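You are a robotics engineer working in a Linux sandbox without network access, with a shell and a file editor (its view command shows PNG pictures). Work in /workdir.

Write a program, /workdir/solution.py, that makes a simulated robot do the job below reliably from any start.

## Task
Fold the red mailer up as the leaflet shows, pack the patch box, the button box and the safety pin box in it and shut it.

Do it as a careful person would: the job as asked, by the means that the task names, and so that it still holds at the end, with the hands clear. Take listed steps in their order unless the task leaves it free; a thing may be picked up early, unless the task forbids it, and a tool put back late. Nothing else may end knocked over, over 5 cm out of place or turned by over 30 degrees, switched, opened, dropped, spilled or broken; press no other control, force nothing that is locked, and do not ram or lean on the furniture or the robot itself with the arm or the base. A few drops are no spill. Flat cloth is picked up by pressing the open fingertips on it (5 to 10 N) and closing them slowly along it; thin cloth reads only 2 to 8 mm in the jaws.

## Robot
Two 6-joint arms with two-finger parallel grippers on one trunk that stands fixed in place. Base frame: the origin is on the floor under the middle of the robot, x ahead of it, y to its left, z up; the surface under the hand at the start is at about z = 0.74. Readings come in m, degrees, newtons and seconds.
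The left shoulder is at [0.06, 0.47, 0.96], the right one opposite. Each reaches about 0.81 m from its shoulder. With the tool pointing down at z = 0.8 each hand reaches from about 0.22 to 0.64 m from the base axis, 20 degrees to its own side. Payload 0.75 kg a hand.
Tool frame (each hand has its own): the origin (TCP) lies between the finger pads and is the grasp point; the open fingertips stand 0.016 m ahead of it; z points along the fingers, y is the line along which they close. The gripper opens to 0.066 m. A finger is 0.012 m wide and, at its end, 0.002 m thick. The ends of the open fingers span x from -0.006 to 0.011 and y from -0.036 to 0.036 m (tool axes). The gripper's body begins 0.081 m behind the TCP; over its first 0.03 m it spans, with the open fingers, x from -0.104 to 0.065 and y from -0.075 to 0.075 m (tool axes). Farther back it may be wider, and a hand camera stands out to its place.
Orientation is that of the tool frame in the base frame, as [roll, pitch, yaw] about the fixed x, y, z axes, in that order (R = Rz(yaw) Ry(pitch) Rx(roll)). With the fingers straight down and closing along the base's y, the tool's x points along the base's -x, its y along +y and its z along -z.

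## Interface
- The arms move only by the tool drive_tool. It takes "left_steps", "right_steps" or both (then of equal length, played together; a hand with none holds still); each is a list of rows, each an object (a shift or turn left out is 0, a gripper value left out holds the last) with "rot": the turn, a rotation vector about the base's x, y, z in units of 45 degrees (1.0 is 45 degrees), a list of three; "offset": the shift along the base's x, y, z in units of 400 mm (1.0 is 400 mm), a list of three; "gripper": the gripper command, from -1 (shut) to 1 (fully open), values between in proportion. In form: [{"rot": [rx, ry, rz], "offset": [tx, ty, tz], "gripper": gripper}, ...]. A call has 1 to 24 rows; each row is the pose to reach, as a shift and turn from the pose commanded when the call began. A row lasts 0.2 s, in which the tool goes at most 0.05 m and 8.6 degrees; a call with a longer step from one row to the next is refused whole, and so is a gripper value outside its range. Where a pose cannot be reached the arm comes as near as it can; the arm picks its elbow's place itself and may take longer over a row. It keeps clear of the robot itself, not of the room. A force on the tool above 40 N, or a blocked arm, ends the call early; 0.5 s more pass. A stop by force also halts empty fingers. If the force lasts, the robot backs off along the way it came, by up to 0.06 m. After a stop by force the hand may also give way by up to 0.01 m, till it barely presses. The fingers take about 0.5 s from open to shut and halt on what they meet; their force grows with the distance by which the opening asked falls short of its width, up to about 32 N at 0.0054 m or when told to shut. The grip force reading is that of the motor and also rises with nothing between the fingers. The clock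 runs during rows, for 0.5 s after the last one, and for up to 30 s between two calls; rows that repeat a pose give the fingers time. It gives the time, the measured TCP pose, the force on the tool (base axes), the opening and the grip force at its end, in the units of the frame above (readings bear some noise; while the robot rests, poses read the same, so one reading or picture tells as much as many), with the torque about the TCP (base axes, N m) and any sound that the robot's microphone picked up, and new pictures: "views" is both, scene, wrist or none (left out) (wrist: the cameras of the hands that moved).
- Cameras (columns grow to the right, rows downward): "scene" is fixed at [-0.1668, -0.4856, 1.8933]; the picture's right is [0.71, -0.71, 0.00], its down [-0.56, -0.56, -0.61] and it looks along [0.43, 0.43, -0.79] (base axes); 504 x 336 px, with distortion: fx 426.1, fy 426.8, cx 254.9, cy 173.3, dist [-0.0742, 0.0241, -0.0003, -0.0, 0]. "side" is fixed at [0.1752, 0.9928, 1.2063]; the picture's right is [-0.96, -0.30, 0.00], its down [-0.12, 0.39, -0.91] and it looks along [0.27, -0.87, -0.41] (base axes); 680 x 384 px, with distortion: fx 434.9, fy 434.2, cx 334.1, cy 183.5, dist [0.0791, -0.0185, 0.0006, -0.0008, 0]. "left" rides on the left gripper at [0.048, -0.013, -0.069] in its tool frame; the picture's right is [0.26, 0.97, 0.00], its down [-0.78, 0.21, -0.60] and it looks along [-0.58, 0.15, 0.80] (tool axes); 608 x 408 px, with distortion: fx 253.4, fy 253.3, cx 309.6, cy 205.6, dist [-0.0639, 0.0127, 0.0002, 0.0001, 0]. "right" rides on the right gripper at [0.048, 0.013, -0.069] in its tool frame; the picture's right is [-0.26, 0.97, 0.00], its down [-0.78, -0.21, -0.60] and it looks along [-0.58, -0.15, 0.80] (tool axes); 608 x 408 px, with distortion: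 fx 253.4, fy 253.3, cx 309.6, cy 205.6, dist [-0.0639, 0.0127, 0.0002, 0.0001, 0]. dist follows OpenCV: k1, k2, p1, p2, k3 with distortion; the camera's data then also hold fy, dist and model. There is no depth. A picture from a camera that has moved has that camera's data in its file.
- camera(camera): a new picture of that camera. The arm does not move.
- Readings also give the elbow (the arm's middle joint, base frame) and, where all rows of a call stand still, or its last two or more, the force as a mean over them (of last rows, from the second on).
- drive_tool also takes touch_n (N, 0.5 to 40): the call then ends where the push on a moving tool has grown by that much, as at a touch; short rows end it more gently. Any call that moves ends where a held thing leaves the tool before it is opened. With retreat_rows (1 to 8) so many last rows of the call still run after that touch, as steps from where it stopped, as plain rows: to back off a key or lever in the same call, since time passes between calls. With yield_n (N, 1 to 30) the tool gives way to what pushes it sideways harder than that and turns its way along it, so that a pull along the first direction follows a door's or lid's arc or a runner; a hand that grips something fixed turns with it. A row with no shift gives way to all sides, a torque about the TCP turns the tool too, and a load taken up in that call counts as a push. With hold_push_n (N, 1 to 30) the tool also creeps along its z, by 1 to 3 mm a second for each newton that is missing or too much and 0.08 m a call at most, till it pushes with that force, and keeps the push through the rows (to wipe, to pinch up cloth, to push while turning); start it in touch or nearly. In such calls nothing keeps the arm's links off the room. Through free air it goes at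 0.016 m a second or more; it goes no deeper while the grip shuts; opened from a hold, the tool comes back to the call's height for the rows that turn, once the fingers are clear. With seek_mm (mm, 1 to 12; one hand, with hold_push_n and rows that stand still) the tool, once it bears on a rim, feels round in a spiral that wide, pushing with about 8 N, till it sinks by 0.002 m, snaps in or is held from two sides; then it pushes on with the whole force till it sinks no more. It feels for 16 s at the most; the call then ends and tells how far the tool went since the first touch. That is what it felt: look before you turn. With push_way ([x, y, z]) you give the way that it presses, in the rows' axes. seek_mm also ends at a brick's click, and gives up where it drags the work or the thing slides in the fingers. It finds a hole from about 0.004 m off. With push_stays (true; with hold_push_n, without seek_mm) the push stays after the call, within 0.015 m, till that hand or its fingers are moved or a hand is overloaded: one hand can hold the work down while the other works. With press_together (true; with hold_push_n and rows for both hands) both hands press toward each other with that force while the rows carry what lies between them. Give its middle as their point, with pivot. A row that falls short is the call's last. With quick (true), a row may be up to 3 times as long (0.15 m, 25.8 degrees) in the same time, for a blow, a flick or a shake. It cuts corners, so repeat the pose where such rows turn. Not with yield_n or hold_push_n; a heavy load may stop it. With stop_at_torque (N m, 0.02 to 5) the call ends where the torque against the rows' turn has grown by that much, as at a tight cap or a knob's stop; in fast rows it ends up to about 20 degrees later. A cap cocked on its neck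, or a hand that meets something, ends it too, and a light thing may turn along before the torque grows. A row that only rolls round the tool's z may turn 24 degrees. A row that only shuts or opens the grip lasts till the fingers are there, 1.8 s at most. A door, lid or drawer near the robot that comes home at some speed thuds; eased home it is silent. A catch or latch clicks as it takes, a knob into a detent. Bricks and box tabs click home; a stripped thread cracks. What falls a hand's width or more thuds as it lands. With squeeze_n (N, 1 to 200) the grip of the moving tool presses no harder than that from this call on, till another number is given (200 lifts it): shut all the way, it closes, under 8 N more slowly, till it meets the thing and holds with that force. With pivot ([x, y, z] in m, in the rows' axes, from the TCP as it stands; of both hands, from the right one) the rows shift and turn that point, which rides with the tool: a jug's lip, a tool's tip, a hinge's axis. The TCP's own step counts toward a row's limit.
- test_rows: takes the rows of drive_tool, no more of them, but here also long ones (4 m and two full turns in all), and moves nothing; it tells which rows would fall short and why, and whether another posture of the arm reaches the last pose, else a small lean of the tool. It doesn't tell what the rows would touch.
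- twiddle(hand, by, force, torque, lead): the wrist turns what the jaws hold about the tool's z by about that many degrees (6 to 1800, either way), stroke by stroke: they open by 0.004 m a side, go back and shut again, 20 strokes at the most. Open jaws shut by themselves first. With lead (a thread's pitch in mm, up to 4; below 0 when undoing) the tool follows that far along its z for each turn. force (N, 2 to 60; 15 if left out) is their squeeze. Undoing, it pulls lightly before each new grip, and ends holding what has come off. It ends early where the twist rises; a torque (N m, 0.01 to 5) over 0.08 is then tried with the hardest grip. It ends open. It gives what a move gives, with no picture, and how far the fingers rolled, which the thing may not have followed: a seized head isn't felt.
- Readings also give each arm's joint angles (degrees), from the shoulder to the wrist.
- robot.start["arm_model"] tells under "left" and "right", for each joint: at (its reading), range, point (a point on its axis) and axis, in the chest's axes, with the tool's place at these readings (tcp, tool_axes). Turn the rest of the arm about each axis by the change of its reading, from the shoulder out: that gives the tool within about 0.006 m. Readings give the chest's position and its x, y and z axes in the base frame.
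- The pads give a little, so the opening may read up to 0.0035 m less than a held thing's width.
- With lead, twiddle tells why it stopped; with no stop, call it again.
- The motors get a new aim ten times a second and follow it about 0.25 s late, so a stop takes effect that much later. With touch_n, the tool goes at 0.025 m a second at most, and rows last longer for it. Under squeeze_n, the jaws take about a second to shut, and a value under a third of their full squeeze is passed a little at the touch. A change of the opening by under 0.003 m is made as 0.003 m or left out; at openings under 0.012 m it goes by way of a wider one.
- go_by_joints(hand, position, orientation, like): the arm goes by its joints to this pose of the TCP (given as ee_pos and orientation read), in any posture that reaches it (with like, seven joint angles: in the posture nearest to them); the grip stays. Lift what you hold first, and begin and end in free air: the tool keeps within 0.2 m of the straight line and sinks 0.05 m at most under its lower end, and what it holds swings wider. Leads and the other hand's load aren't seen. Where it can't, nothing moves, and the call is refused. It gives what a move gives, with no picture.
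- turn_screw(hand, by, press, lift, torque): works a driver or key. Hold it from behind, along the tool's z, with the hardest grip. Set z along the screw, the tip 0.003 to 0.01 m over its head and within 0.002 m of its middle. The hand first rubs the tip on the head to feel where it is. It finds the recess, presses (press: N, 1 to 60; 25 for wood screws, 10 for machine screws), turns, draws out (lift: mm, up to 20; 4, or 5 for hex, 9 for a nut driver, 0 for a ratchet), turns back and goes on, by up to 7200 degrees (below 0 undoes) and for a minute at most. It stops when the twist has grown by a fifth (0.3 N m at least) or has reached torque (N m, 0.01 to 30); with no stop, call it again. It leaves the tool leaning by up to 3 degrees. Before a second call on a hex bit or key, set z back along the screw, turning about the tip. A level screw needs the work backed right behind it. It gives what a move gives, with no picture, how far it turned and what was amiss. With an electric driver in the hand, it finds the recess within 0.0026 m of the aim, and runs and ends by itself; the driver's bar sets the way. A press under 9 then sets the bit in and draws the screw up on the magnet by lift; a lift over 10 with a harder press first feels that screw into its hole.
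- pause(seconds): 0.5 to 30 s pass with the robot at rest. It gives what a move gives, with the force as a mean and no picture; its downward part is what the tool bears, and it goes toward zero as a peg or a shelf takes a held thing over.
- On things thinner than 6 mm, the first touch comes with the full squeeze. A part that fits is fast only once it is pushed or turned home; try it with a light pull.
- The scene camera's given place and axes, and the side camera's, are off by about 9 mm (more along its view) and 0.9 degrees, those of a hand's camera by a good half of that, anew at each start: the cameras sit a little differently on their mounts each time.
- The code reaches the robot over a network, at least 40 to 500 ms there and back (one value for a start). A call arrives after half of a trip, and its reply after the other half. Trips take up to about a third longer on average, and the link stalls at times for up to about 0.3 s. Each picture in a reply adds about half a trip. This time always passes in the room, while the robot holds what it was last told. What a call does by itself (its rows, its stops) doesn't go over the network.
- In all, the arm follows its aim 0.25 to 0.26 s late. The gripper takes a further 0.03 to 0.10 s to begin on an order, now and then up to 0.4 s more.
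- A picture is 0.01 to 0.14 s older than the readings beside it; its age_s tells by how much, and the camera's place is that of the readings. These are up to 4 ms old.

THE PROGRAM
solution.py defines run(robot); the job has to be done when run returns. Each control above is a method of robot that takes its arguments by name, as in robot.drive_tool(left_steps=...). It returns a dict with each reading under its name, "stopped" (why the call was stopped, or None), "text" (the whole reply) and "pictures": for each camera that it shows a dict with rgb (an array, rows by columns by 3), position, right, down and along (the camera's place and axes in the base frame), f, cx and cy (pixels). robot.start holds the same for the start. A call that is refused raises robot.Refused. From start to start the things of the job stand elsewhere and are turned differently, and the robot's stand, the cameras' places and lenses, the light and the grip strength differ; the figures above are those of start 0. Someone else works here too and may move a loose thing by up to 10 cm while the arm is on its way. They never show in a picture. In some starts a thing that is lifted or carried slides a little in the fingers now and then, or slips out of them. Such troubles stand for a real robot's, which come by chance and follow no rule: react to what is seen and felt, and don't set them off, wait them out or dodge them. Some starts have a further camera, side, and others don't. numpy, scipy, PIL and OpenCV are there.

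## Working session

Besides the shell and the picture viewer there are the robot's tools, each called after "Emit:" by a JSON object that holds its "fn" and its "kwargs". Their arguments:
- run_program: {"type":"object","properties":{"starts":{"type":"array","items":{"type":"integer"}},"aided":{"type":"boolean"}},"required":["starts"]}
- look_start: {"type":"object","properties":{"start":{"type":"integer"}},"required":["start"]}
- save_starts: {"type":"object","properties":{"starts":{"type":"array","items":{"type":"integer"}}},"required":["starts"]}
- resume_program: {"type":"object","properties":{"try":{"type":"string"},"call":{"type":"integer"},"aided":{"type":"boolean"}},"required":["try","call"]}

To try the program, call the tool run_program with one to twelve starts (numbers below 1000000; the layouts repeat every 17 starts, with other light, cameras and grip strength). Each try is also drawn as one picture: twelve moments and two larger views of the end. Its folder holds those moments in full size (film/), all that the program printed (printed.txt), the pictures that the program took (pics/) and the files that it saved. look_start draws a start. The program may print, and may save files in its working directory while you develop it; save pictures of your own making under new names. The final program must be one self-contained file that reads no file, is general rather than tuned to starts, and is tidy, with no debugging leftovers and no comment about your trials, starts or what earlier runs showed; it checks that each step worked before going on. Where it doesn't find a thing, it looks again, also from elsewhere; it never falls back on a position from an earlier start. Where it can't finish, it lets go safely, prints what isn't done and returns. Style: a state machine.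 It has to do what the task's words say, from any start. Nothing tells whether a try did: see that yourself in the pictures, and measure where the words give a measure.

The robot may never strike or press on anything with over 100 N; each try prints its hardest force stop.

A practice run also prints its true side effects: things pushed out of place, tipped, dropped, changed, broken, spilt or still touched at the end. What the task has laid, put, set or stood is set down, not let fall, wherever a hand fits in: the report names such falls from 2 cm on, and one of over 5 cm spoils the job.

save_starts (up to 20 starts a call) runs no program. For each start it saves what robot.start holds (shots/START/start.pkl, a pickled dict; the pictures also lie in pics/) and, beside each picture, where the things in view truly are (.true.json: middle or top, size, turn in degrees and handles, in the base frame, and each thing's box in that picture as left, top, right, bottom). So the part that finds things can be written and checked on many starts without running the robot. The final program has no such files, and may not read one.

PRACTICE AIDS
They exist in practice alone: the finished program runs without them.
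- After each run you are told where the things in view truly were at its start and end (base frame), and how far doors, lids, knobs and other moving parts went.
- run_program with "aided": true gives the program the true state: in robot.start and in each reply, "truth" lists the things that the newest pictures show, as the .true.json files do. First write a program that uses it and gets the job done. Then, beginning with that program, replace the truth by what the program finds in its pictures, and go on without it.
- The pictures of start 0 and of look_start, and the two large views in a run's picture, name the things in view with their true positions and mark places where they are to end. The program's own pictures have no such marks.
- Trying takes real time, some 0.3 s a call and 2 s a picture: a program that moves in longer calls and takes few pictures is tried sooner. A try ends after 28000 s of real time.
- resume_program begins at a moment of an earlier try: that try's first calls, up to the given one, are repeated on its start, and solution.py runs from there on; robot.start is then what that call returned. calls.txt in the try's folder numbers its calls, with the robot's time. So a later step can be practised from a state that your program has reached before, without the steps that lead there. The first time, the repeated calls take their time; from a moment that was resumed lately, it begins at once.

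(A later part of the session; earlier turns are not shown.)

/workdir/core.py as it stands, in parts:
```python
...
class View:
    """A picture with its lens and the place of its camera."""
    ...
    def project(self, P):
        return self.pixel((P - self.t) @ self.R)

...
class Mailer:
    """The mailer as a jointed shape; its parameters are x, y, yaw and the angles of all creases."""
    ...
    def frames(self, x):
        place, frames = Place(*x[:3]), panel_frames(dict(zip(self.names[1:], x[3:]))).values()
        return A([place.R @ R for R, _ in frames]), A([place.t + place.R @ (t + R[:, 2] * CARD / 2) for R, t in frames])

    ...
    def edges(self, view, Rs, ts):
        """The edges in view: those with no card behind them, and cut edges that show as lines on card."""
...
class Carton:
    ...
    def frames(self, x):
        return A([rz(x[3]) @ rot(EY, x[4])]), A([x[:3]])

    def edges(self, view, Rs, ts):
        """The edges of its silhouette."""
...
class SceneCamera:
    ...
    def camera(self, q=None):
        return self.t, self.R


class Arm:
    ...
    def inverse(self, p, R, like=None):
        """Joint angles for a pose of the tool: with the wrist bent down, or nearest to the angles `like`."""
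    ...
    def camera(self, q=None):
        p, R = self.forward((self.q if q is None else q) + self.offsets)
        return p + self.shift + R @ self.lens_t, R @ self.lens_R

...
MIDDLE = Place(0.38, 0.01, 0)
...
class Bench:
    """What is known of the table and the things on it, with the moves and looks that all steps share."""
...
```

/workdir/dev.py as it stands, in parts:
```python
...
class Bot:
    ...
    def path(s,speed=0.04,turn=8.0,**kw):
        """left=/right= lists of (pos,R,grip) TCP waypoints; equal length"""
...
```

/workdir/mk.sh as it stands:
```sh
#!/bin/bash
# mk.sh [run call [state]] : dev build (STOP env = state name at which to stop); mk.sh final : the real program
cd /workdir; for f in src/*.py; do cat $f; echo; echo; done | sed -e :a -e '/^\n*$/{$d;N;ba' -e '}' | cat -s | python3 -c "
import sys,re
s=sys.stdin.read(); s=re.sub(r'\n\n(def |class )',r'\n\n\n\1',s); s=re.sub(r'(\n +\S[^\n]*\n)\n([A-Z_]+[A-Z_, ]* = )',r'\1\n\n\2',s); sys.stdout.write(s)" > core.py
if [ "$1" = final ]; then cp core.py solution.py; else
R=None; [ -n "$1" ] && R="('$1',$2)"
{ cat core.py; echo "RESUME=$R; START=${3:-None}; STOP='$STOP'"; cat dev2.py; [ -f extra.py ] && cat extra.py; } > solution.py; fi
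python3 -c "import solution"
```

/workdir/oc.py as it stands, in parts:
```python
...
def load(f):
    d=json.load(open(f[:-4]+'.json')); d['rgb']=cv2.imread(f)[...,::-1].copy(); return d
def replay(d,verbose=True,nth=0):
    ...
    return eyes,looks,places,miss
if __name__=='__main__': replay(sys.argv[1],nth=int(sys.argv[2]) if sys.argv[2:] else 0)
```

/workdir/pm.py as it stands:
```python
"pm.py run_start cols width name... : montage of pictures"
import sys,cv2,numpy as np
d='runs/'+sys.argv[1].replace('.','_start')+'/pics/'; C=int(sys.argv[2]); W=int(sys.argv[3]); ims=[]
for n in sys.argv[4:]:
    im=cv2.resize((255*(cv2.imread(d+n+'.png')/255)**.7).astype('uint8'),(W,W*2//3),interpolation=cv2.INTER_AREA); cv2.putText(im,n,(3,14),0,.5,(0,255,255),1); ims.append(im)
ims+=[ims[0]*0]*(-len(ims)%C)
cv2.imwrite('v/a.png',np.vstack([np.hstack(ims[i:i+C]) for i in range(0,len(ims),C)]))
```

```bash
cd /workdir; cat src/b1_vision.py
```

```text
class View:
    """A picture with its lens and the place of its camera."""

    def __init__(self, picture):
        self.rgb = picture['rgb'].astype('float32')
        f = picture['f']
        self.K = A([[f, 0, picture['cx']], [0, picture.get('fy', f), picture['cy']], [0, 0, 1]])
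        self.dist = A(picture.get('dist', [0] * 5), float)
        u, _, v = np.linalg.svd(np.column_stack([picture[k] for k in ('right', 'down', 'along')]))
        self.R, self.t = u @ v, A(picture['position'], float)
        self.slack = (0.0007, 0.003)

    def pixel(self, Q):
        """Pixels of points that are given in the camera's frame."""
        z = np.maximum(Q[..., 2], 1e-3)
        x, y = Q[..., 0] / z, Q[..., 1] / z
        k1, k2, p1, p2, k3 = self.dist
        r2 = np.minimum(x * x + y * y, 2.5)
        g = 1 + r2 * (k1 + r2 * (k2 + r2 * k3))
        u = x * g + 2 * p1 * x * y + p2 * (r2 + 2 * x * x)
        v = y * g + p1 * (r2 + 2 * y * y) + 2 * p2 * x * y
        return np.stack([self.K[0, 0] * u + self.K[0, 2], self.K[1, 1] * v + self.K[1, 2]], -1)

    def project(self, P):
        return self.pixel((P - self.t) @ self.R)

    def inside(self, uv, margin=4):
        h, w = self.rgb.shape[:2]
        return ((uv[..., 0] > margin) & (uv[..., 0] < w - 1 - margin)
                & (uv[..., 1] > margin) & (uv[..., 1] < h - 1 - margin))

    def sees(self, P):
        Q = (P - self.t) @ self.R
        return (Q[..., 2] > 0.5 * np.linalg.norm(Q, axis=-1)) & self.inside(self.pixel(Q))

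    def sample(self, uv):
        uv = uv.astype('float32')
        return cv2.remap(self.rgb, uv[..., 0], uv[..., 1], cv2.INTER_LINEAR)

    def normals(self, Q, along, outward):
        """Unit normals in the picture of edges that run along `along` through the points Q."""
        uv = self.pixel(Q)
        d = self.pixel(Q + along * 1e-4) - uv
        n = np.column_stack([d[:, 1], -d[:, 0]]) / (np.linalg.norm(d, axis=1, keepdims=True) + 1e-12)
        return uv, n * np.where(np.sum((self.pixel(Q + outward * 1e-4) - uv) * n, 1) < 0, -1, 1)[:, None]

    def gradients(self, Q, n):
        """How far the pixels move along n when the points Q move by a metre along each axis."""
        uv = self.pixel(Q)
        return np.stack([np.sum((self.pixel(Q + e * 1e-5) - uv) * n, 1) / 1e-5 for e in np.eye(3)], 1)


def excess(c, i, j):
    """By what share the colours c hold more of channel i than of channel j."""
    return (c[..., i] - c[..., j]) / (c[..., i] + c[..., j] + 6)


def redness(c):
    return excess(c, 0, 1)


def is_card(c):
    return (redness(c) > 0.2) & (excess(c, 1, 2) < 0.2)


def is_yellow(c):
    return (excess(c, 1, 2) > 0.3) & (redness(c) > 0) & (redness(c) < 0.24)


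def is_blue(c):
    return (excess(c, 2, 0) > 0.1) & (excess(c, 2, 1) > 0.08) & (c[..., 2] > 22)


def is_green(c):
    return (redness(c) < -0.21) & (excess(c, 1, 2) > 0.1)


def is_white(c):
    return (c.min(-1) > 0.76 * c.max(-1)) & (c.min(-1) > 80) & (redness(c) > -0.045)


def is_table(c):
    green = c[..., 1]
    return (redness(c) < np.where(green > 30, -0.02, -0.04)) & (green > 14) & (green > 0.97 * c[..., 2])


def card_on_table(c):
    """Rates each step of the profiles c as a change from card to table."""
    red, table = redness(c), is_table(c)
    ok = (red[:, :-14] > 0.17) & (red[:, 2:-12] > 0.17) & table[:, 12:-2] & table[:, 14:]
    return np.where(ok, red[:, 5:-9] - red[:, 9:-5], -9), c[..., 0] - c[..., 1]


def card_on_light(c):
    """The same, where the background may also be something as light as the card's red."""
    red, green = redness(c), c[..., 1]
    clear = is_table(c)[:, 12:] | ((red[:, 12:] < 0.05) & (green[:, 12:] > 1.1 * c[:, :-12, 0]))
    ok = (red[:, :-14] > 0.17) & (red[:, 2:-12] > 0.17) & clear[:, :-2] & clear[:, 2:]
    return np.where(ok, red[:, 5:-9] - red[:, 9:-5], -9), c[..., 0] - green


def cut_on_card(c):
    """Rates each step of the profiles c as the middle of a pale cut edge with red card on both sides."""
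    red = redness(c)
    sides = np.minimum(red[:, :-14], red[:, 14:])
    middle = (red[:, 6:-8] + red[:, 7:-7] + red[:, 8:-6]) / 3
    dip = np.maximum(np.percentile(red, 70, axis=1, keepdims=True) - 0.03 - red, 0)
    return np.where(sides > 0.25, sides - middle - 0.04, -9), -200 * (np.cumsum(dip, 1) - dip / 2)


def finger_on_light(c):
    """Rates each step of the profiles c as a change from a dark finger to something lighter."""
    v = c.max(2)
    dark, light = np.maximum(v[:, :-14], v[:, 2:-12]), np.minimum(v[:, 12:-2], v[:, 14:])
    ok = (dark < 70) & (light > 1.6 * dark + 12)
    return np.where(ok, (v[:, 9:-5] - v[:, 5:-9]) / (light + 5) - 0.1, -9), -v


def find_edges(view, uv, n, reach, rate):
    """Looks along the normals n for the edge that `rate` describes; gives its pixels and which are found."""
    steps = np.arange(-reach - 4, reach + 4.01, 0.5)
    score, level = rate(view.sample(uv[:, None] + n[:, None] * steps[None, :, None]))
    score = score - 0.003 * abs(steps[7:-7])
    rows, k = np.arange(len(uv)), score.argmax(1)
    window = level[rows[:, None], k[:, None] + np.arange(15)]
    high, low = window[:, :3].mean(1, keepdims=True), window[:, -3:].mean(1, keepdims=True)
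    share = np.clip((window - low) / np.maximum(high - low, 1), -0.2, 1.2)
    found = uv + n * (steps[k + 7] + (share.sum(1) - 7.5) * 0.5)[:, None]
    return found, (score[rows, k] > 0) & view.inside(found)


def fit_pose(view, R, t, edges, rate, reaches, slack):
    """Fits the pose (R, t) of a rigid thing in the camera's frame to its edges in the picture."""
    R0, t0 = R, t
    for reach in reaches:
        P, along, outward = edges(-R.T @ t)
        Q = P @ R.T + t
        uv, n = view.normals(Q, along @ R.T, outward @ R.T)
        found, good = find_edges(view, uv, n, reach, rate)
        good &= (Q[:, 2] > 0.02) & view.inside(uv)
        if good.sum() < 15:
            return None
        P, n, found = P[good], n[good], found[good]
        for _ in range(6):
            Q = P @ R.T + t
            miss = np.sum((found - view.pixel(Q)) * n, 1)
            G = view.gradients(Q, n)
            J = np.hstack([G, np.cross(Q, G)])
            scale = max(0.5, min(reach / 2, 1.5 * np.median(abs(miss))))
            weight = 1 / (1 + (miss / scale) ** 2)
            info = J.T @ (J * weight[:, None])
            gone = np.append(t - R @ R0.T @ t0, rotv(R @ R0.T))
            prior = (2 * scale / np.repeat(slack, 3)) ** 2
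            x = np.linalg.solve(info + np.diag(prior), J.T @ (weight * miss) - prior * gone)
            R, t = rotm(x[3:]) @ R, rotm(x[3:]) @ t + x[:3]
    return dict(R=R, t=t, info=info, hits=int((abs(miss) < 1).sum()), found=len(miss))


def outline_points(gap=0.001):
    """Points round each flat panel: its number, the points, their outward normals and which border on card."""
    shapes = [(p[3] * 1e4).astype('float32') for p in PANELS.values()]
    found = []
    for part, (name, (_, _, _, poly)) in enumerate(PANELS.items()):
        for a, b in zip(poly, np.roll(poly, -1, 0)):
            length, d = np.linalg.norm(b - a), unit(b - a)
            out, count = A([d[1], -d[0]]), int(length / 0.004) - 1
            for s in np.linspace(0.004, length - 0.004, count) if count > 1 else [length / 2]:
                p = a + d * s
                covered = any(cv2.pointPolygonTest(shape, tuple((p + out * e) * 1e4), False) >= 0
                              for shape in shapes for e in (0.001, gap))
                if not (name in ('li', 'ri') and abs(p[1]) > 0.248 and 0.016 < abs(p[0]) < 0.046):
                    found.append((part, [*p, 0], [*out, 0], covered))
    return [A(column) for column in zip(*found)]


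def make_rim():
    _, points, normals, covered = outline_points(0.007)
    return points[~covered], normals[~covered]


RIM, RIM_NORMALS = make_rim()


def blank_edges(eye):
    facing = np.sum((eye - RIM) * RIM_NORMALS, 1) > 0
    return RIM + np.where(facing, CARD / 2, CARD)[:, None] * EZ, np.cross(EZ, RIM_NORMALS), RIM_NORMALS


def fit_blank(view, place):
    """The pose of the flat blank in the camera's frame, if enough of its outline is seen."""
    fit = fit_pose(view, view.R.T @ place.R, view.R.T @ (place.t - view.t), blank_edges, card_on_table,
                   (40, 25, 14, 8, 4, 3), (0.04, 0.15))
    return fit if fit and fit['hits'] > 70 and fit['hits'] > 0.85 * fit['found'] else None


def finger_edges(width):
    """The edges of both fingertips that the hand's camera sees, in the frame of the tips."""
    points, along, outward = [], [], []
    for s in (1, -1):
        mirror = A([1, s, 1])
        for start, d, steps in (([4.86, 2.29, 0], [0.205, 0.415, -1], np.linspace(3, 25, 12)),
                                ([-4.86, 0, 0], [-0.357, 0.097, -1], np.linspace(3, 25, 12)),
                                ([-4.86, 0, 0], [1, 0, 0], np.linspace(1.5, 8.2, 10))):
            for k in steps:
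                p = A(start) + A(d) * k
                points.append((p / 1000 + EY * width / 2) * mirror)
                along.append(A(d) * mirror)
                outward.append(unit(p - [0, 2, -8]) * mirror)
    return A(points), A(along), A(outward)
```

```bash
cd /workdir; ls runs/080_start72/pics/*scene.png | sed 's/.*\///' | sort -n | tail -18 | tr '\n' ' '; python3 pm.py 080.72 3 500 800_scene 801_left 802_right 823_scene 824_left 825_right 827_scene 828_left 829_right; grep -n camera runs/080_start72/calls.txt | tail -50 | head -12
```

```text
800_scene.png 817_scene.png 823_scene.png 827_scene.png 831_scene.png 848_scene.png 854_scene.png 858_scene.png 876_scene.png 880_scene.png 896_scene.png 900_scene.png 918_scene.png 922_scene.png 937_scene.png 941_scene.png 956_scene.png 960_scene.png 777:777 1461.0 s camera
778:778 1461.1 s camera
782:782 1466.7 s camera
783:783 1466.8 s camera
784:784 1467.0 s camera
786:786 1474.7 s camera
787:787 1474.9 s camera
788:788 1475.1 s camera
790:790 1483.0 s camera
791:791 1483.1 s camera
792:792 1483.3 s camera
807:807 1526.6 s camera
```

View /workdir/v/a.png

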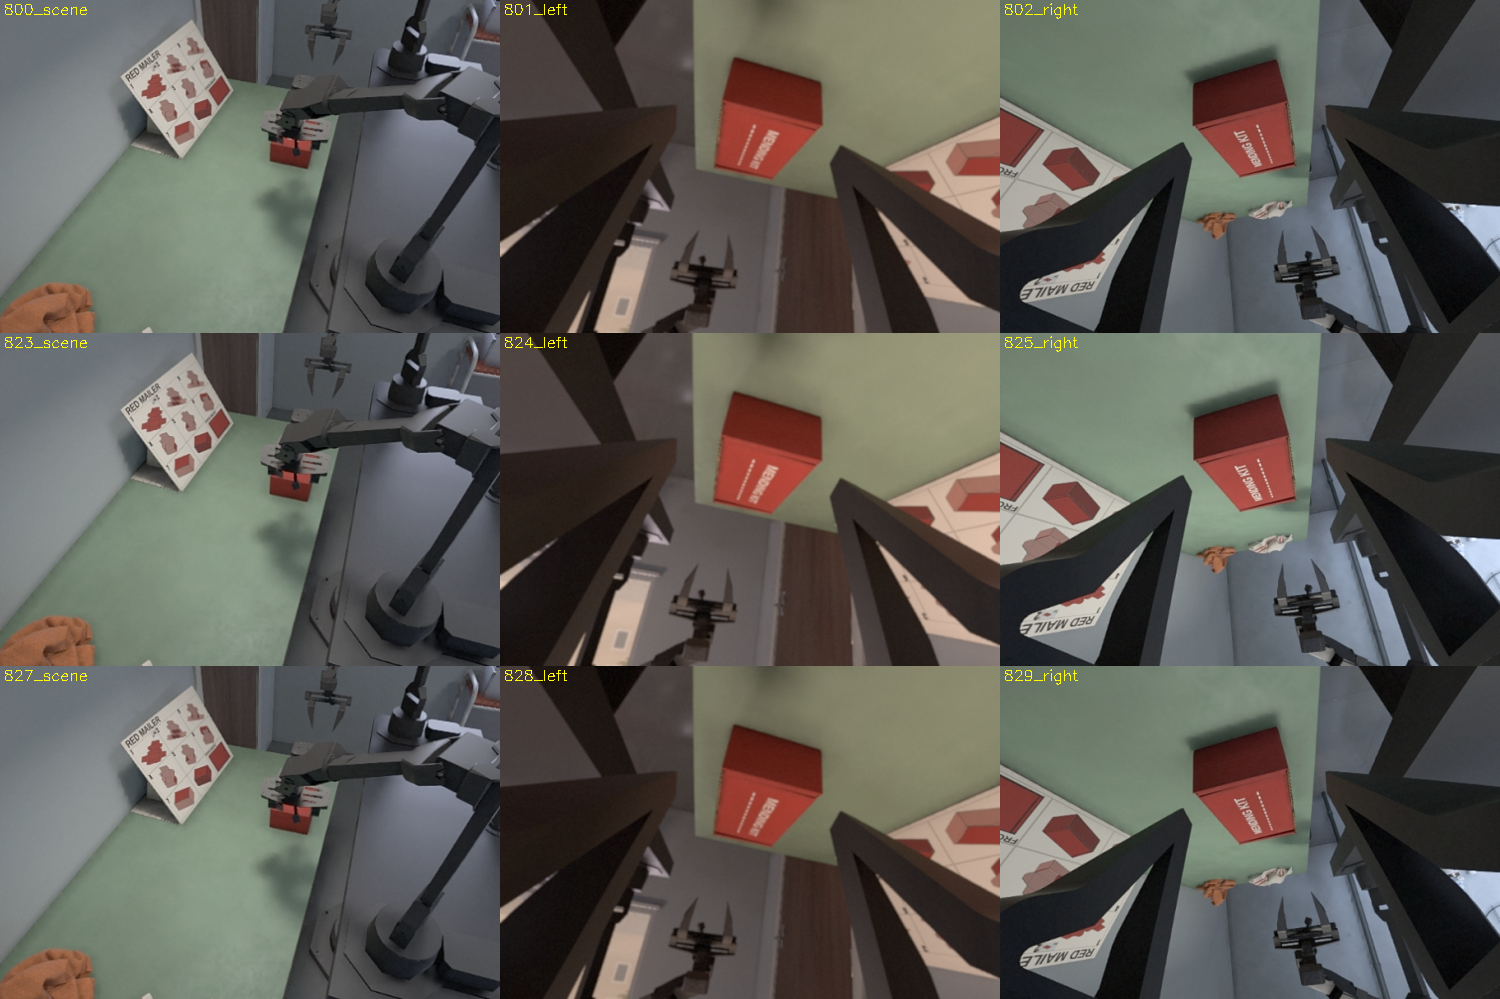

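```bash
cd /workdir; ls runs/080_start72/pics/*scene.png | sed 's/.*\///' | sort -n | tail -30 | tr '\n' ' '; echo; awk '$4=="camera"{print $1}' runs/080_start72/calls.txt | tail -90 | tr '\n' ' '; sed -n '735,795p' runs/080_start72/calls.txt | awk '{printf "%s:%s:%s ", $1,$2,$4}'; cat runs/080_start72/pics/800_left.json 2>/dev/null;  cat runs/080_start72/pics/801_left.json
```

```text
667_scene.png 701_scene.png 708_scene.png 729_scene.png 732_scene.png 741_scene.png 753_scene.png 762_scene.png 768_scene.png 786_scene.png 792_scene.png 796_scene.png 800_scene.png 817_scene.png 823_scene.png 827_scene.png 831_scene.png 848_scene.png 854_scene.png 858_scene.png 876_scene.png 880_scene.png 896_scene.png 900_scene.png 918_scene.png 922_scene.png 937_scene.png 941_scene.png 956_scene.png 960_scene.png 
626 627 628 630 638 649 660 661 662 664 667 668 669 671 688 689 691 692 700 701 712 713 721 722 727 728 729 745 746 747 751 752 753 755 756 757 759 760 761 776 777 778 782 783 784 786 787 788 790 791 792 807 808 809 813 814 815 817 818 819 835 836 837 839 840 841 855 856 857 859 860 861 877 878 879 881 882 883 896 897 898 900 901 902 915 916 917 919 920 921 735:1358.1:drive_tool 736:1363.0:drive_tool 737:1371.6:pause 738:1373.2:drive_tool 739:1375.0:drive_tool 740:1376.5:go_by_joints 741:1379.2:drive_tool 742:1381.2:go_by_joints 743:1382.5:go_by_joints 744:1383.6:pause 745:1383.7:camera 746:1383.8:camera 747:1384.0:camera 748:1386.8:go_by_joints 749:1388.2:go_by_joints 750:1389.3:pause 751:1389.4:camera 752:1389.5:camera 753:1389.7:camera 754:1401.9:pause 755:1402.0:camera 756:1402.2:camera 757:1402.3:camera 758:1416.8:pause 759:1416.9:camera 760:1417.1:camera 761:1417.2:camera 762:1428.7:go_by_joints 763:1430.6:drive_tool 764:1431.8:drive_tool 765:1433.6:drive_tool 766:1437.7:drive_tool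 767:1440.1:drive_tool 768:1448.7:pause 769:1450.4:drive_tool 770:1452.2:drive_tool 771:1453.7:go_by_joints 772:1456.3:drive_tool 773:1458.3:go_by_joints 774:1459.6:go_by_joints 775:1460.7:pause 776:1460.8:camera 777:1461.0:camera 778:1461.1:camera 779:1464.2:go_by_joints 780:1465.5:go_by_joints 781:1466.6:pause 782:1466.7:camera 783:1466.8:camera 784:1467.0:camera 785:1474.6:pause 786:1474.7:camera 787:1474.9:camera 788:1475.1:camera 789:1482.8:pause 790:1483.0:camera 791:1483.1:camera 792:1483.3:camera 793:1494.5:go_by_joints 794:1496.3:drive_tool 795:1497.6:drive_tool {"position": [0.3185, 0.3006, 0.9789], "right": [0.9379, 0.3118, -0.1515], "down": [0.2526, -0.3153, 0.9148], "along": [0.2374, -0.8963, -0.3745], "f": 253.4, "cx": 309.6, "cy": 205.6, "fy": 253.3, "dist": [-0.0639, 0.0127, 0.0002, 0.0001, 0], "model": "radial", "age_s": 0.036}
```

```bash
cd /workdir; ./mk.sh final; cat > t18.py <<'E'
"t18.py run_start scene_pic... : replay of the final survey"
import sys,pickle,os
from oc import *
import oc
def calib(d):
    f=d+'/eyes.pkl'
    if os.path.exists(f): return pickle.load(open(f,'rb'))
    eyes,looks,places,miss=replay(d,False)
    for e in eyes: e.sights=[]
    pickle.dump(eyes,open(f,'wb')); return eyes
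def views(d,eyes,n):
    out=[]
    for k,eye in enumerate(eyes):
        f=d+'/pics/%03d_%s.png'%(n+k,eye.side)
        if not os.path.exists(f): f=[g for g in (d+'/pics/%03d_%s.png'%(n+j,eye.side) for j in (1,2)) if os.path.exists(g)]; f=f[0] if f else None
        if not f: continue
        v=View(load(f)); v.rgb*=eye.gains; q=None
        if k: Rt=v.R@eye.lens_given[0].T; q=eye.inverse(v.t-Rt@eye.lens_given[1],Rt)
        v.t,v.R=eye.camera(q); v.slack=eye.slack; out.append(v)
    return out
def draw(v,place,ang,sc=1.5):
    im=cv2.resize((255*(np.clip(v.rgb,0,255)/255)**.7).astype('uint8')[...,::-1],None,fx=sc,fy=sc,interpolation=cv2.INTER_CUBIC); M=Mailer(); Rs,ts=M.frames([place.x,place.y,place.yaw]+[ang.get(k,0) for k in M.names[1:]])
    for (rate,part,P,al,ac),col in zip(M.edges(v,Rs,ts),((255,255,0),(0,255,255))):
        for u in v.project(P): cv2.circle(im,tuple(((u+.5)*sc-.5).round().astype(int)),1,col,-1)
    return im
def survey(V,place,angles,**g):
    B=Bench.__new__(Bench); B.place=place; B.angles=dict(angles); B.scene=None
    class R: look=staticmethod(lambda *e:V)
    B.rig=R; return B,B.survey(*[None]*(len(V)-1),**g)
SHUT=dict.fromkeys(Mailer.names[1:],90.0)
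if __name__=='__main__':
    d='runs/'+sys.argv[1].replace('.','_start'); eyes=calib(d); rows=[]
    for n in map(int,sys.argv[2:]):
        V=views(d,eyes,n)
        B,b=survey(V,MIDDLE,SHUT,lid=(91, 82, 65, 55, 35), tuck=(88, 96, 110, 55, 65))
        print(n,'%.3f %.3f %.1f'%(B.place.x,B.place.y,B.place.yaw),b['score'],{k:round(a) for k,a in b['angles'].items() if abs(a-90)>1.5},{k:int(w) for k,w in b['wrong'].items() if w})
        rows.append(np.hstack([draw(v,b['place'],b['angles'])[40:440,200:800] for v in V[1:]]))
    cv2.imwrite('v/a.png',np.vstack(rows))
E
python3 t18.py 080.72 786 817 848
```

```text
786 0.374 0.011 1.7 441.0 {'back': 92, 'lid': 85, 'tuck': 96, 'lo': 93, 'ro': 93} {'lid': 8, 'tuck': 8}
817 0.374 0.011 1.7 436.0 {'back': 93, 'lid': 85, 'tuck': 110, 'lo': 94, 'ro': 93} {'lid': 9, 'tuck': 9}
848 0.374 0.012 1.7 437.0 {'back': 93, 'lid': 85, 'tuck': 96, 'lo': 94, 'ro': 93} {'lid': 8, 'tuck': 8}
```

View /workdir/v/a.png

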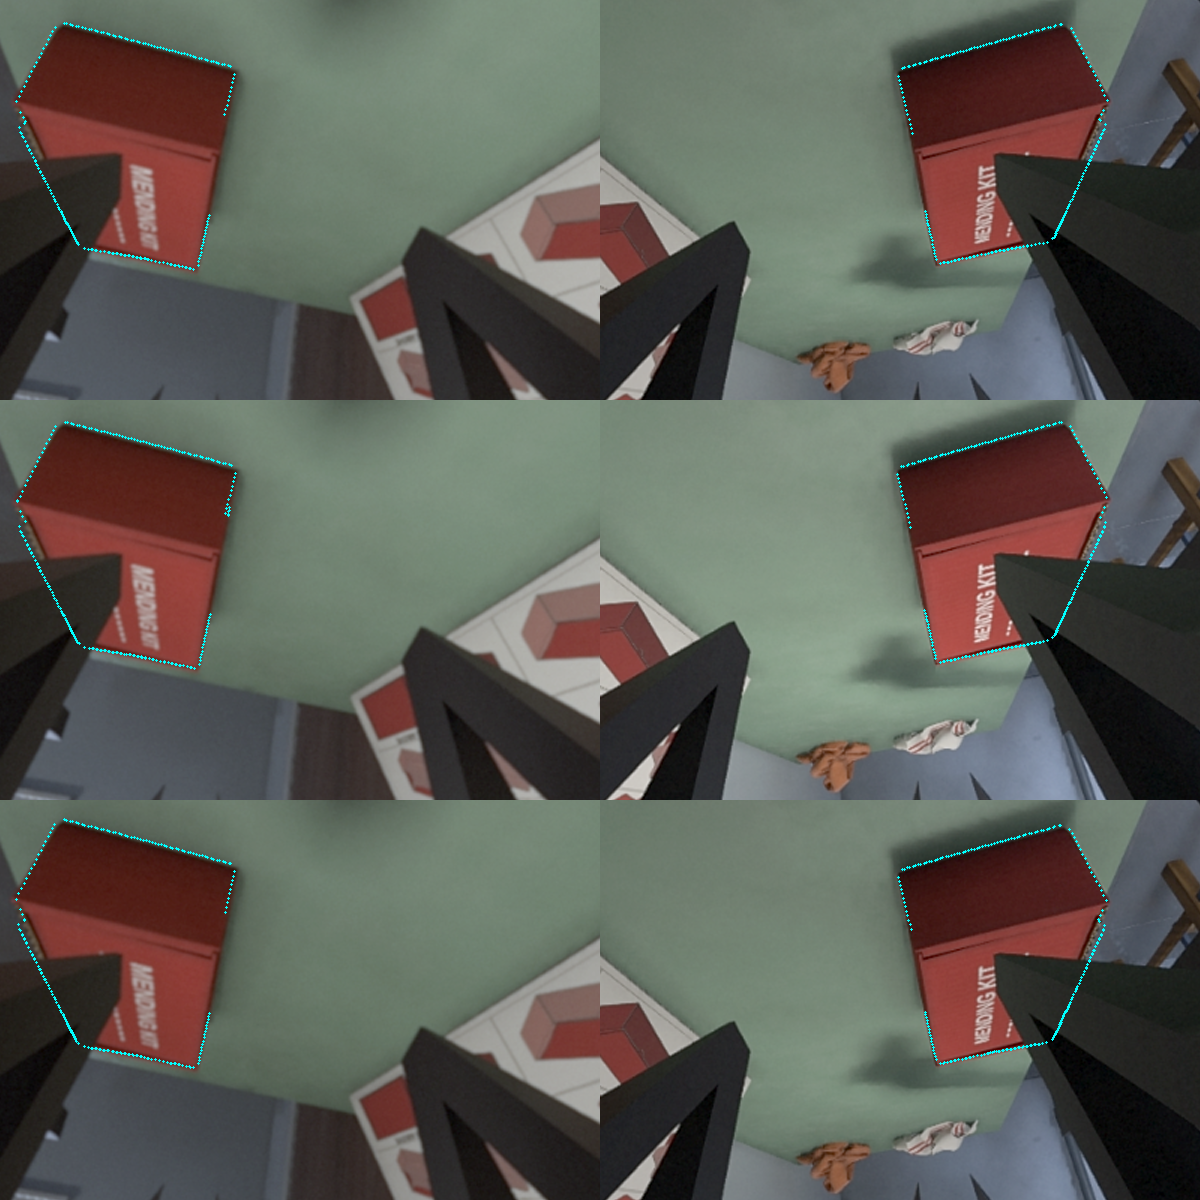

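```bash
cd /workdir; for d in runs/06[3-9]_* runs/07[0-9]_*; do [ -f $d/out.txt ] && { l=$(grep survey $d/out.txt | tail -1); echo "$l" | grep -q "lid" && echo "${d##*/} $(echo $l | cut -c1-170)"; }; done; cat dev2.py | head -80
```

```text
063_start0 [778] survey (0.375 0.008 1) err 2.1 -0.2 0.3 h614/649 v1.0 front=90/89 back=93/91 lid=94/91 tuck=95/88
063_start1 [939] survey (0.419 0.018 -15) err 12.5 -4.6 -4.2 h447/788 v1.0 front=91/91 back=93/91 lid=53/55 tuck=56/55
063_start11 [719] survey (0.377 0.010 1) err -2.3 -2.1 0.1 h507/605 v1.0 front=90/89 back=92/91 lid=90/91 tuck=90/88
063_start13 [685] survey (0.380 0.010 2) err 0.8 3.6 0.4 h465/874 v0.8 front=89/89 back=91/89 lid=-16/-15
063_start2 [818] survey (0.374 0.008 2) err 6.3 -2.7 -0.2 h413/610 v1.0 front=90/89 back=92/91 lid=90/91 tuck=90/88
063_start5 [759] survey (0.369 0.017 3) err -0.1 -1.1 -0.4 h533/610 v1.0 front=90/89 back=92/91 lid=90/92 tuck=90/88
063_start9 [765] survey (0.381 0.011 2) err 1.6 -3.1 -0.1 h579/648 v0.9 front=89/89 back=92/91 lid=90/91 tuck=90/88
064_start1 [259] survey (0.422 0.187 34) err 3.4 -6.6 -0.0 h426/548 v1.1 back=87/86 lid=10/12
065_start1 [540] survey (0.422 0.188 34) err 3.6 -6.8 -0.2 h433/551 v1.1 back=86/85 lid=10/12
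066_start1 [479] survey (0.432 0.193 31) err 4.0 -6.6 -0.2 h438/553 v1.1 back=85/85 lid=11/12
067_start1 [865] survey (0.379 0.009 2) err 6.1 -5.5 0.0 h542/649 v1.0 front=90/89 back=92/91 lid=86/89 tuck=95/90
068_start1 [891] survey (0.376 0.011 4) err 6.2 -6.8 -0.1 h568/653 v0.9 front=90/89 back=92/91 lid=86/91 tuck=95/88
069_start10 [760] survey (0.376 0.012 3) err 1.8 1.8 -0.5 h750/878 v0.7 front=89/89 back=92/91 lid=90/92 tuck=90/88
069_start12 [374] survey (0.378 0.010 0) err 0.9 0.3 -0.0 h822/1074 v0.6 front=79/78 back=83/82 lid=11/11 lbe=-10/-9
069_start14 [893] survey (0.373 0.016 -1) err 1.9 -5.8 -0.8 h871/937 v0.7 front=89/89 back=93/91 lid=85/92 tuck=95/88
069_start15 [339] survey (0.494 0.184 15) err -37.6 -12.6 -0.3 h167/595 v2.9 front=81/43 back=100/78 lid=23/15 tuck=-10/0 lo=27/-0 lt=25/0 rbe=17/-3 ro=-13/0 ri=24/0
069_start16 [756] survey (0.379 0.008 -0) err -3.6 -0.6 -0.2 h887/1036 v0.7 front=90/89 back=92/91 lid=86/92 tuck=95/88
069_start18 [783] survey (0.376 0.009 1) err 6.4 -5.2 -0.1 h779/917 v0.7 front=90/89 back=93/91 lid=90/91 tuck=90/88
069_start3 [768] survey (0.374 0.006 0) err -3.5 -1.1 -0.4 h817/902 v0.7 front=90/89 back=92/91 lid=90/92 tuck=90/88
069_start30 [794] survey (0.373 0.010 1) err 0.5 2.9 0.6 h707/883 v0.7 front=90/89 back=92/91 lid=90/92 tuck=90/88 rfe=95/90
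069_start4 [772] survey (0.374 0.006 2) err -0.6 4.0 0.4 h844/903 v0.7 front=90/89 back=92/91 lid=90/92 tuck=90/88
069_start6 [808] survey (0.367 0.009 -1) err 6.6 -0.7 0.0 h864/883 v0.7 front=90/89 back=92/91 lid=90/92 tuck=90/88
069_start7 [796] survey (0.380 0.006 3) err 0.5 -0.7 -0.1 h888/923 v0.7 front=90/89 back=92/91 lid=90/92 tuck=90/88
069_start8 [726] survey (0.379 0.011 -0) err -2.3 -2.2 0.0 h841/921 v0.7 front=90/89 back=93/91 lid=90/91 tuck=90/88
070_start12 [726] survey (0.372 0.008 1) err -0.2 -0.6 0.3 h434/720 v0.8 front=91/89 back=89/91 lid=89/91 tuck=96/88
070_start15 [724] survey (0.382 0.011 1) err 0.8 -2.4 -0.5 h569/761 v0.8 front=91/89 back=93/91 lid=91/91 tuck=88/88
070_start37 [713] survey (0.376 0.008 1) err -3.3 -2.9 -0.4 h618/784 v0.7 front=89/89 back=93/91 lid=91/91 tuck=88/88 rbe=95/90
070_start39 [799] survey (0.378 0.010 1) err -0.3 -0.3 -0.5 h625/825 v0.8 front=91/89 back=94/91 lid=91/92 tuck=88/88
070_start40 [748] survey (0.371 0.010 0) err 7.5 -0.0 0.2 h585/771 v0.7 front=89/89 back=93/91 lid=91/92 tuck=88/88
070_start43 [721] survey (0.380 0.004 -0) err 0.8 -2.0 -0.5 h687/830 v0.7 front=91/89 back=93/91 lid=91/91 tuck=88/88
070_start44 [724] survey (0.378 0.007 3) err -0.8 1.9 -0.1 h542/823 v0.8 front=92/89 back=89/91 lid=88/92 tuck=110/88
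070_start45 [743] survey (0.383 0.013 1) err -2.0 -0.9 0.2 h487/761 v0.8 front=90/89 back=92/91 lid=91/91 tuck=88/88
070_start48 [726] survey (0.370 0.009 -1) err -0.9 -5.8 -0.9 h664/796 v0.8 front=88/89 back=93/91 lid=91/91 tuck=88/88
070_start51 [716] survey (0.374 0.007 -1) err 1.1 -0.4 -0.1 h713/844 v0.8 front=88/89 back=93/91 lid=91/91 tuck=88/88
070_start53 [714] survey (0.370 0.005 0) err 6.0 1.1 -0.2 h706/835 v0.7 front=91/89 back=94/91 lid=91/91 tuck=88/88
073_start69 [856] survey (0.365 0.009 1) err 7.5 -3.7 -0.0 h574/778 v0.7 front=91/89 back=93/91 lid=91/90 tuck=88/89
073_start86 [817] survey (0.374 0.010 3) err 6.2 -4.8 0.1 h485/752 v0.8 front=91/89 back=92/91 lid=91/91 tuck=88/88
# appended to the real program in dev builds: logging, truth comparison, checkpoints
import sys; sys.path.insert(0,'/workdir')
import lab, pickle, time
NAMES={'front':'front wall','back':'back wall','lid':'lid','tuck':'tuck flap'}
for _s,_w in (('l','left'),('r','right')):
    NAMES.update({_s+'fe':_w+' front ear',_s+'be':_w+' back ear',_s+'w':_w+' lid wing',_s+'o':_w+' outer wall',_s+'t':_w+' wall top',_s+'i':_w+' inner wall'})
def exact_place(T):
    m=T['red mailer']; pl=Place(m['centre'][0],m['centre'][1],m['yaw']+90); U=[(0,0)]; V=[m['centre'][:2]]
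    for n,u in (('front wall',(-59,0)),('back wall',(59,0)),('left outer wall',(0,98.3)),('right outer wall',(0,-98.3))):
        if n in T: U.append(u); V.append(T[n]['pivot'][:2])
    U=A(U)/1000; V=A(V); f=least_squares(lambda x:np.append((U@rz(x[2])[:2,:2].T+x[:2]-V).ravel(),(x[2]-pl.yaw)*.001),[pl.x,pl.y,pl.yaw]); return Place(*f.x)
_fs,_fm=fit_shape,fit_mailer; LAST=[None]
def fit_shape(*a): LAST[0]=_fs(*a); return LAST[0]
def fit_mailer(*a):
    r=_fm(*a); x,sp,hit=LAST[0]; return r|dict(hits=int(hit.sum()),sought=len(hit),vague=max(sp[0],sp[1],sp[2]/500))
class Dev(Job):
    def true(self):
        P=self.rig.robot; return {k:P.ALL[n]['now'] for k,n in NAMES.items() if n in P.ALL}
    def perr(self):
        T=self.rig.robot.ALL
        if 'red mailer' not in T: return '(%.3f %.3f %.0f)'%(self.place.x,self.place.y,self.place.yaw)
        e=exact_place(T); return '(%.3f %.3f %.0f) err %.1f %.1f %.1f'%(e.x,e.y,e.yaw,*e.local(self.place.t)[:2],self.place.yaw-e.yaw)+(' tilt%d'%T['red mailer']['tilt'] if T['red mailer']['tilt'] else '')
    def survey(self,*arms,**g):
        P=self.rig.robot; before=(self.place,dict(self.angles)); look=self.rig.look; got=[]
        self.rig.look=lambda *e:(got.append(look(*e)),got[-1])[1]
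        try: best=super().survey(*arms,**g)
        except Unseen:
            print('   [%d] UNSEEN'%P.n); pickle.dump(dict(n=P.n,views=[dict(v.__dict__,rgb=v.rgb.astype('uint8')) for v in got[0]],place=before[0].__dict__,angles=before[1],guess=g,true=self.true(),T=dict(P.ALL)),open('sv_%04d.pkl'%P.n,'wb')); raise
        finally: del self.rig.look
        t=self.true(); ks=[k for k in self.angles if k in g or (k in('front','back','lid') and abs(self.angles[k])>3) or abs(t.get(k,self.angles[k])-self.angles[k])>5]
        print('   [%d] survey %s h%d/%d v%.1f '%(P.n,self.perr(),best['hits'],best['sought'],best['vague']*1000)+' '.join('%s=%.0f%s'%(k,self.angles[k],'/%.0f'%t[k] if k in t else '') for k in ks))
        pickle.dump(dict(n=P.n,views=[dict(v.__dict__,rgb=v.rgb.astype('uint8')) for v in got[0]],place=before[0].__dict__,angles=before[1],guess=g,true=t,T=dict(P.ALL)),open('sv_%04d.pkl'%P.n,'wb'))
        return best
    def pinches(self,arm,a,b):
        ok=super().pinches(arm,a,b); print('   [%d] width %.1f%s'%(self.rig.robot.n,arm.width*1000,'' if ok else ' !!')); return ok
    def take_sights(self,c):
        ok=super().take_sights(c); print('   sights',[len(e.sights) for e in (self.scene,*self.rig.arms)],'fingers',[len(a.finger_fits) for a in self.rig.arms],'miss %.2f'%MISS[-1] if MISS else '',self.place and self.perr(),self.left.offsets,self.right.offsets); return ok
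    def boxes(self):
        T=self.rig.robot.ALL; out=[]
        for b in self.cartons:
            if b.centre is None: continue
            s='%s (%.3f %.3f %.0f)'%(b.name[:3],*b.centre[:2],wrap(b.yaw,180))
            if b.name in T: t=T[b.name]; s+=' err %s'%np.append((b.centre-t['centre'])*1e3,wrap(b.yaw-t['yaw'],180)).round()+(' tilt%d'%t['tilt'] if t.get('tilt') else '')
            out.append(s)
        return '; '.join(out)
    def attempt(self,state):
        name=state.name; P=self.rig.robot
        if name=='look at the mailer': super().attempt(state); return
        i=[s[0] for s in self.states()].index(name)
        if STOP and name==STOP: raise Trouble('dev stop')
        print('[%d] t=%.0f #%d %s'%(P.n,P.time,i,name)); lab.save2(self,P.n,i)
        ok=super().attempt(state)
        if 'box' in name: print('   ',self.boxes())
        if not ok: print('   FAILED',name,' '.join('%s=%.0f'%kv for kv in self.true().items() if abs(kv[1])>3))
        return ok
MISS=[]; _cal=calibrate
def calibrate(*a):
    r=_cal(*a); MISS.append(r[1]); return r
def recal(job):
    if job.places:
        job.places,m=calibrate((job.scene,*job.rig.arms),job.places); print('recal %.2f'%m)
        for a in job.rig.arms: a.goal=a.tip(a.aim)
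_settle=Rig.settle; SET=[]
def _s(self,arm):
    log=[]; mv=self.move
    def note(): log.append(dict(n=self.robot.n,side=arm.side,e=arm.tip()[0]-arm.goal[0],q=arm.q.copy(),aim=arm.solve(*arm.goal,arm.aim),way=arm.way.copy(),trim=arm.trim.copy(),cmd=arm.inverse(*arm.command,arm.q),load=arm.loads(arm.q)))
    self.move=lambda *a,**k:(mv(*a,**k),note()); note()
    try: _settle(self,arm)
    finally: del self.move
    SET.append(log); pickle.dump(SET,open('settle.pkl','wb'))
    if np.linalg.norm(log[-1]['e'])>.0025: print('   [%d] unsettled'%self.robot.n,log[-1]['e']*1e3)
Rig.settle=_s
def body(P):
    PROXY.append(P)
    if RESUME:
        job,i=lab.load2(*RESUME,P,globals()); job.holds={k:(globals()[v[0]],v[1][-2::-1]) if isinstance(v[0],str) else v for k,v in job.holds.items()}; [a.__dict__.setdefault('clicks',2*(job.angles[a.side[0]+'i']>80)) for a in job.rig.arms]; job.__dict__.setdefault('misses',0); job.rig.__dict__.setdefault('locking',None); [b.__dict__.setdefault('on_card',b.centre is not None and b.centre[2]>.7495) for b in job.cartons]; job.work(i if START is None else START)
    else: Dev(P).work()
def run(robot): lab.main(robot,body)
_fit=Carton.fit; PROXY=[]
def _cfit(self,views,centre,yaw,held=False):
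```

Emit:
{"fn": "save_starts", "kwargs": {"starts": [66,67,68,69,70,74,76,81,82,83,84,85,87,88,89,90,91,71,73,75]}}

```text
shots/66: start.pkl, pics/000_scene.true.json, pics/000_right.true.json, pics/000_left.true.json, pics/000_side.true.json
shots/67: start.pkl, pics/000_scene.true.json, pics/000_right.true.json, pics/000_left.true.json, pics/000_side.true.json
shots/68: start.pkl, pics/000_scene.true.json, pics/000_right.true.json, pics/000_left.true.json, pics/000_side.true.json
shots/69: start.pkl, pics/000_scene.true.json, pics/000_right.true.json, pics/000_left.true.json, pics/000_side.true.json
shots/70: start.pkl, pics/000_scene.true.json, pics/000_right.true.json, pics/000_left.true.json, pics/000_side.true.json
shots/74: start.pkl, pics/000_scene.true.json, pics/000_right.true.json, pics/000_left.true.json, pics/000_side.true.json
shots/76: start.pkl, pics/000_scene.true.json, pics/000_right.true.json, pics/000_left.true.json, pics/000_side.true.json
shots/81: start.pkl, pics/000_scene.true.json, pics/000_right.true.json, pics/000_left.true.json, pics/000_side.true.json
shots/82: start.pkl, pics/000_scene.true.json, pics/000_right.true.json, pics/000_left.true.json, pics/000_side.true.json
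shots/83: start.pkl, pics/000_scene.true.json, pics/000_right.true.json, pics/000_left.true.json, pics/000_side.true.json
shots/84: start.pkl, pics/000_scene.true.json, pics/000_right.true.json, pics/000_left.true.json, pics/000_side.true.json
shots/85: start.pkl, pics/000_scene.true.json, pics/000_right.true.json, pics/000_left.true.json, pics/000_side.true.json
shots/87: start.pkl, pics/000_scene.true.json, pics/000_right.true.json, pics/000_left.true.json, pics/000_side.true.json
shots/88: start.pkl, pics/000_scene.true.json, pics/000_right.true.json, pics/000_left.true.json, pics/000_side.true.json
shots/89: start.pkl, pics/000_scene.true.json, pics/000_right.true.json, pics/000_left.true.json, pics/000_side.true.json
shots/90: start.pkl, pics/000_scene.true.json, pics/000_right.true.json, pics/000_left.true.json, pics/000_side.true.json
shots/91: start.pkl, pics/000_scene.true.json, pics/000_right.true.json, pics/000_left.true.json, pics/000_side.true.json
shots/71: start.pkl, pics/000_scene.true.json, pics/000_right.true.json, pics/000_left.true.json, pics/000_side.true.json
shots/73: start.pkl, pics/000_scene.true.json, pics/000_right.true.json, pics/000_left.true.json, pics/000_side.true.json
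shots/75: start.pkl, pics/000_scene.true.json, pics/000_right.true.json, pics/000_left.true.json, pics/000_side.true.json
```

```bash
cd /workdir; cat runs/080_start90/printed.txt; ls runs/080_start90/pics/*.png | sed 's/.*\///;s/.png//' | sort -n | tail -50 | tr '\n' ' '; echo; sed -n '490,600p' runs/080_start90/calls.txt | awk '{printf "%s:%s:%s ", $1,$2,substr($4,1,5)}'
```

```text
Gave up: the patch box is out of reach. Not done: pack the patch box, stow the patch box, pack the button box, stow the button box, pack the safety pin box, tidy the row of boxes, fold the tuck flap, fold the right wing, fold the left wing, see that the lid is open, shut the lid.
385_scene 386_right 394_scene 395_right 399_scene 400_right 401_left 422_scene 423_right 424_left 430_scene 431_right 442_scene 443_right 455_scene 456_right 461_scene 462_left 463_right 485_scene 486_left 487_right 506_scene 507_left 518_scene 519_left 533_scene 534_right 543_right 547_right 559_right 565_right 566_scene 570_right 583_right 588_right 589_scene 593_right 602_right 607_right 608_scene 612_right 622_right 627_right 628_scene 632_right 642_right 647_right 648_scene 652_right 
490:1077.6:drive 491:1078.9:pause 492:1079.2:camer 493:1079.6:camer 494:1085.3:drive 495:1087.0:go_by 496:1088.4:drive 497:1090.3:go_by 498:1093.1:drive 499:1094.2:go_by 500:1095.8:drive 501:1097.1:pause 502:1097.4:camer 503:1102.9:go_by 504:1104.5:drive 505:1105.8:pause 506:1106.1:camer 507:1109.6:drive 508:1111.0:drive 509:1112.4:drive 510:1113.8:drive 511:1115.2:drive 512:1120.7:drive 513:1125.9:drive 514:1127.5:drive 515:1130.6:go_by 516:1132.3:drive 517:1133.5:pause 518:1133.9:camer 519:1137.2:go_by 520:1138.2:go_by 521:1140.0:go_by 522:1141.4:pause 523:1141.7:camer 524:1142.1:camer 525:1146.3:go_by 526:1148.0:drive 527:1149.2:pause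 528:1149.5:camer 529:1153.2:drive 530:1154.6:drive 531:1156.0:drive 532:1157.4:drive 533:1158.9:drive 534:1160.3:drive 535:1165.8:drive 536:1171.0:drive 537:1172.6:drive 538:1175.8:go_by 539:1177.4:drive 540:1178.6:pause 541:1179.0:camer 542:1182.3:go_by 543:1183.3:go_by 544:1185.2:go_by 545:1186.4:pause 546:1186.7:camer 547:1187.2:camer 548:1191.5:go_by 549:1193.1:drive 550:1194.4:pause 551:1194.7:camer 552:1198.0:drive 553:1199.5:drive 554:1204.9:drive 555:1210.1:drive 556:1211.7:drive 557:1214.8:go_by 558:1216.4:drive 559:1217.7:pause 560:1218.0:camer 561:1221.3:go_by 562:1222.3:go_by 563:1224.2:go_by 564:1225.5:pause 565:1225.8:camer 566:1226.2:camer 567:1230.8:go_by 568:1232.4:drive 569:1233.7:pause 570:1234.0:camer 571:1237.4:drive 572:1238.8:drive 573:1240.2:drive 574:1245.6:drive 575:1250.9:drive 576:1252.5:drive 577:1255.7:go_by 578:1257.3:drive 579:1258.6:pause 580:1258.8:camer 581:1262.1:go_by 582:1263.1:go_by 583:1265.0:go_by 584:1266.3:pause 585:1266.6:camer 586:1267.0:camer 587:1271.1:go_by 588:1272.7:drive 589:1274.0:pause 590:1274.3:camer 591:1278.0:drive 592:1279.4:drive 593:1280.8:drive 594:1286.2:drive 595:1291.4:drive 596:1293.0:drive 597:1296.2:go_by 598:1297.8:drive 599:1299.0:pause 600:1299.3:camer 
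```

```bash
cd /workdir; python3 pm.py 080.90 4 380 533_scene 534_right 543_right 547_right 559_right 565_right 566_scene 570_right 583_right 589_scene 648_scene 652_right
```

```text
(no output)
```

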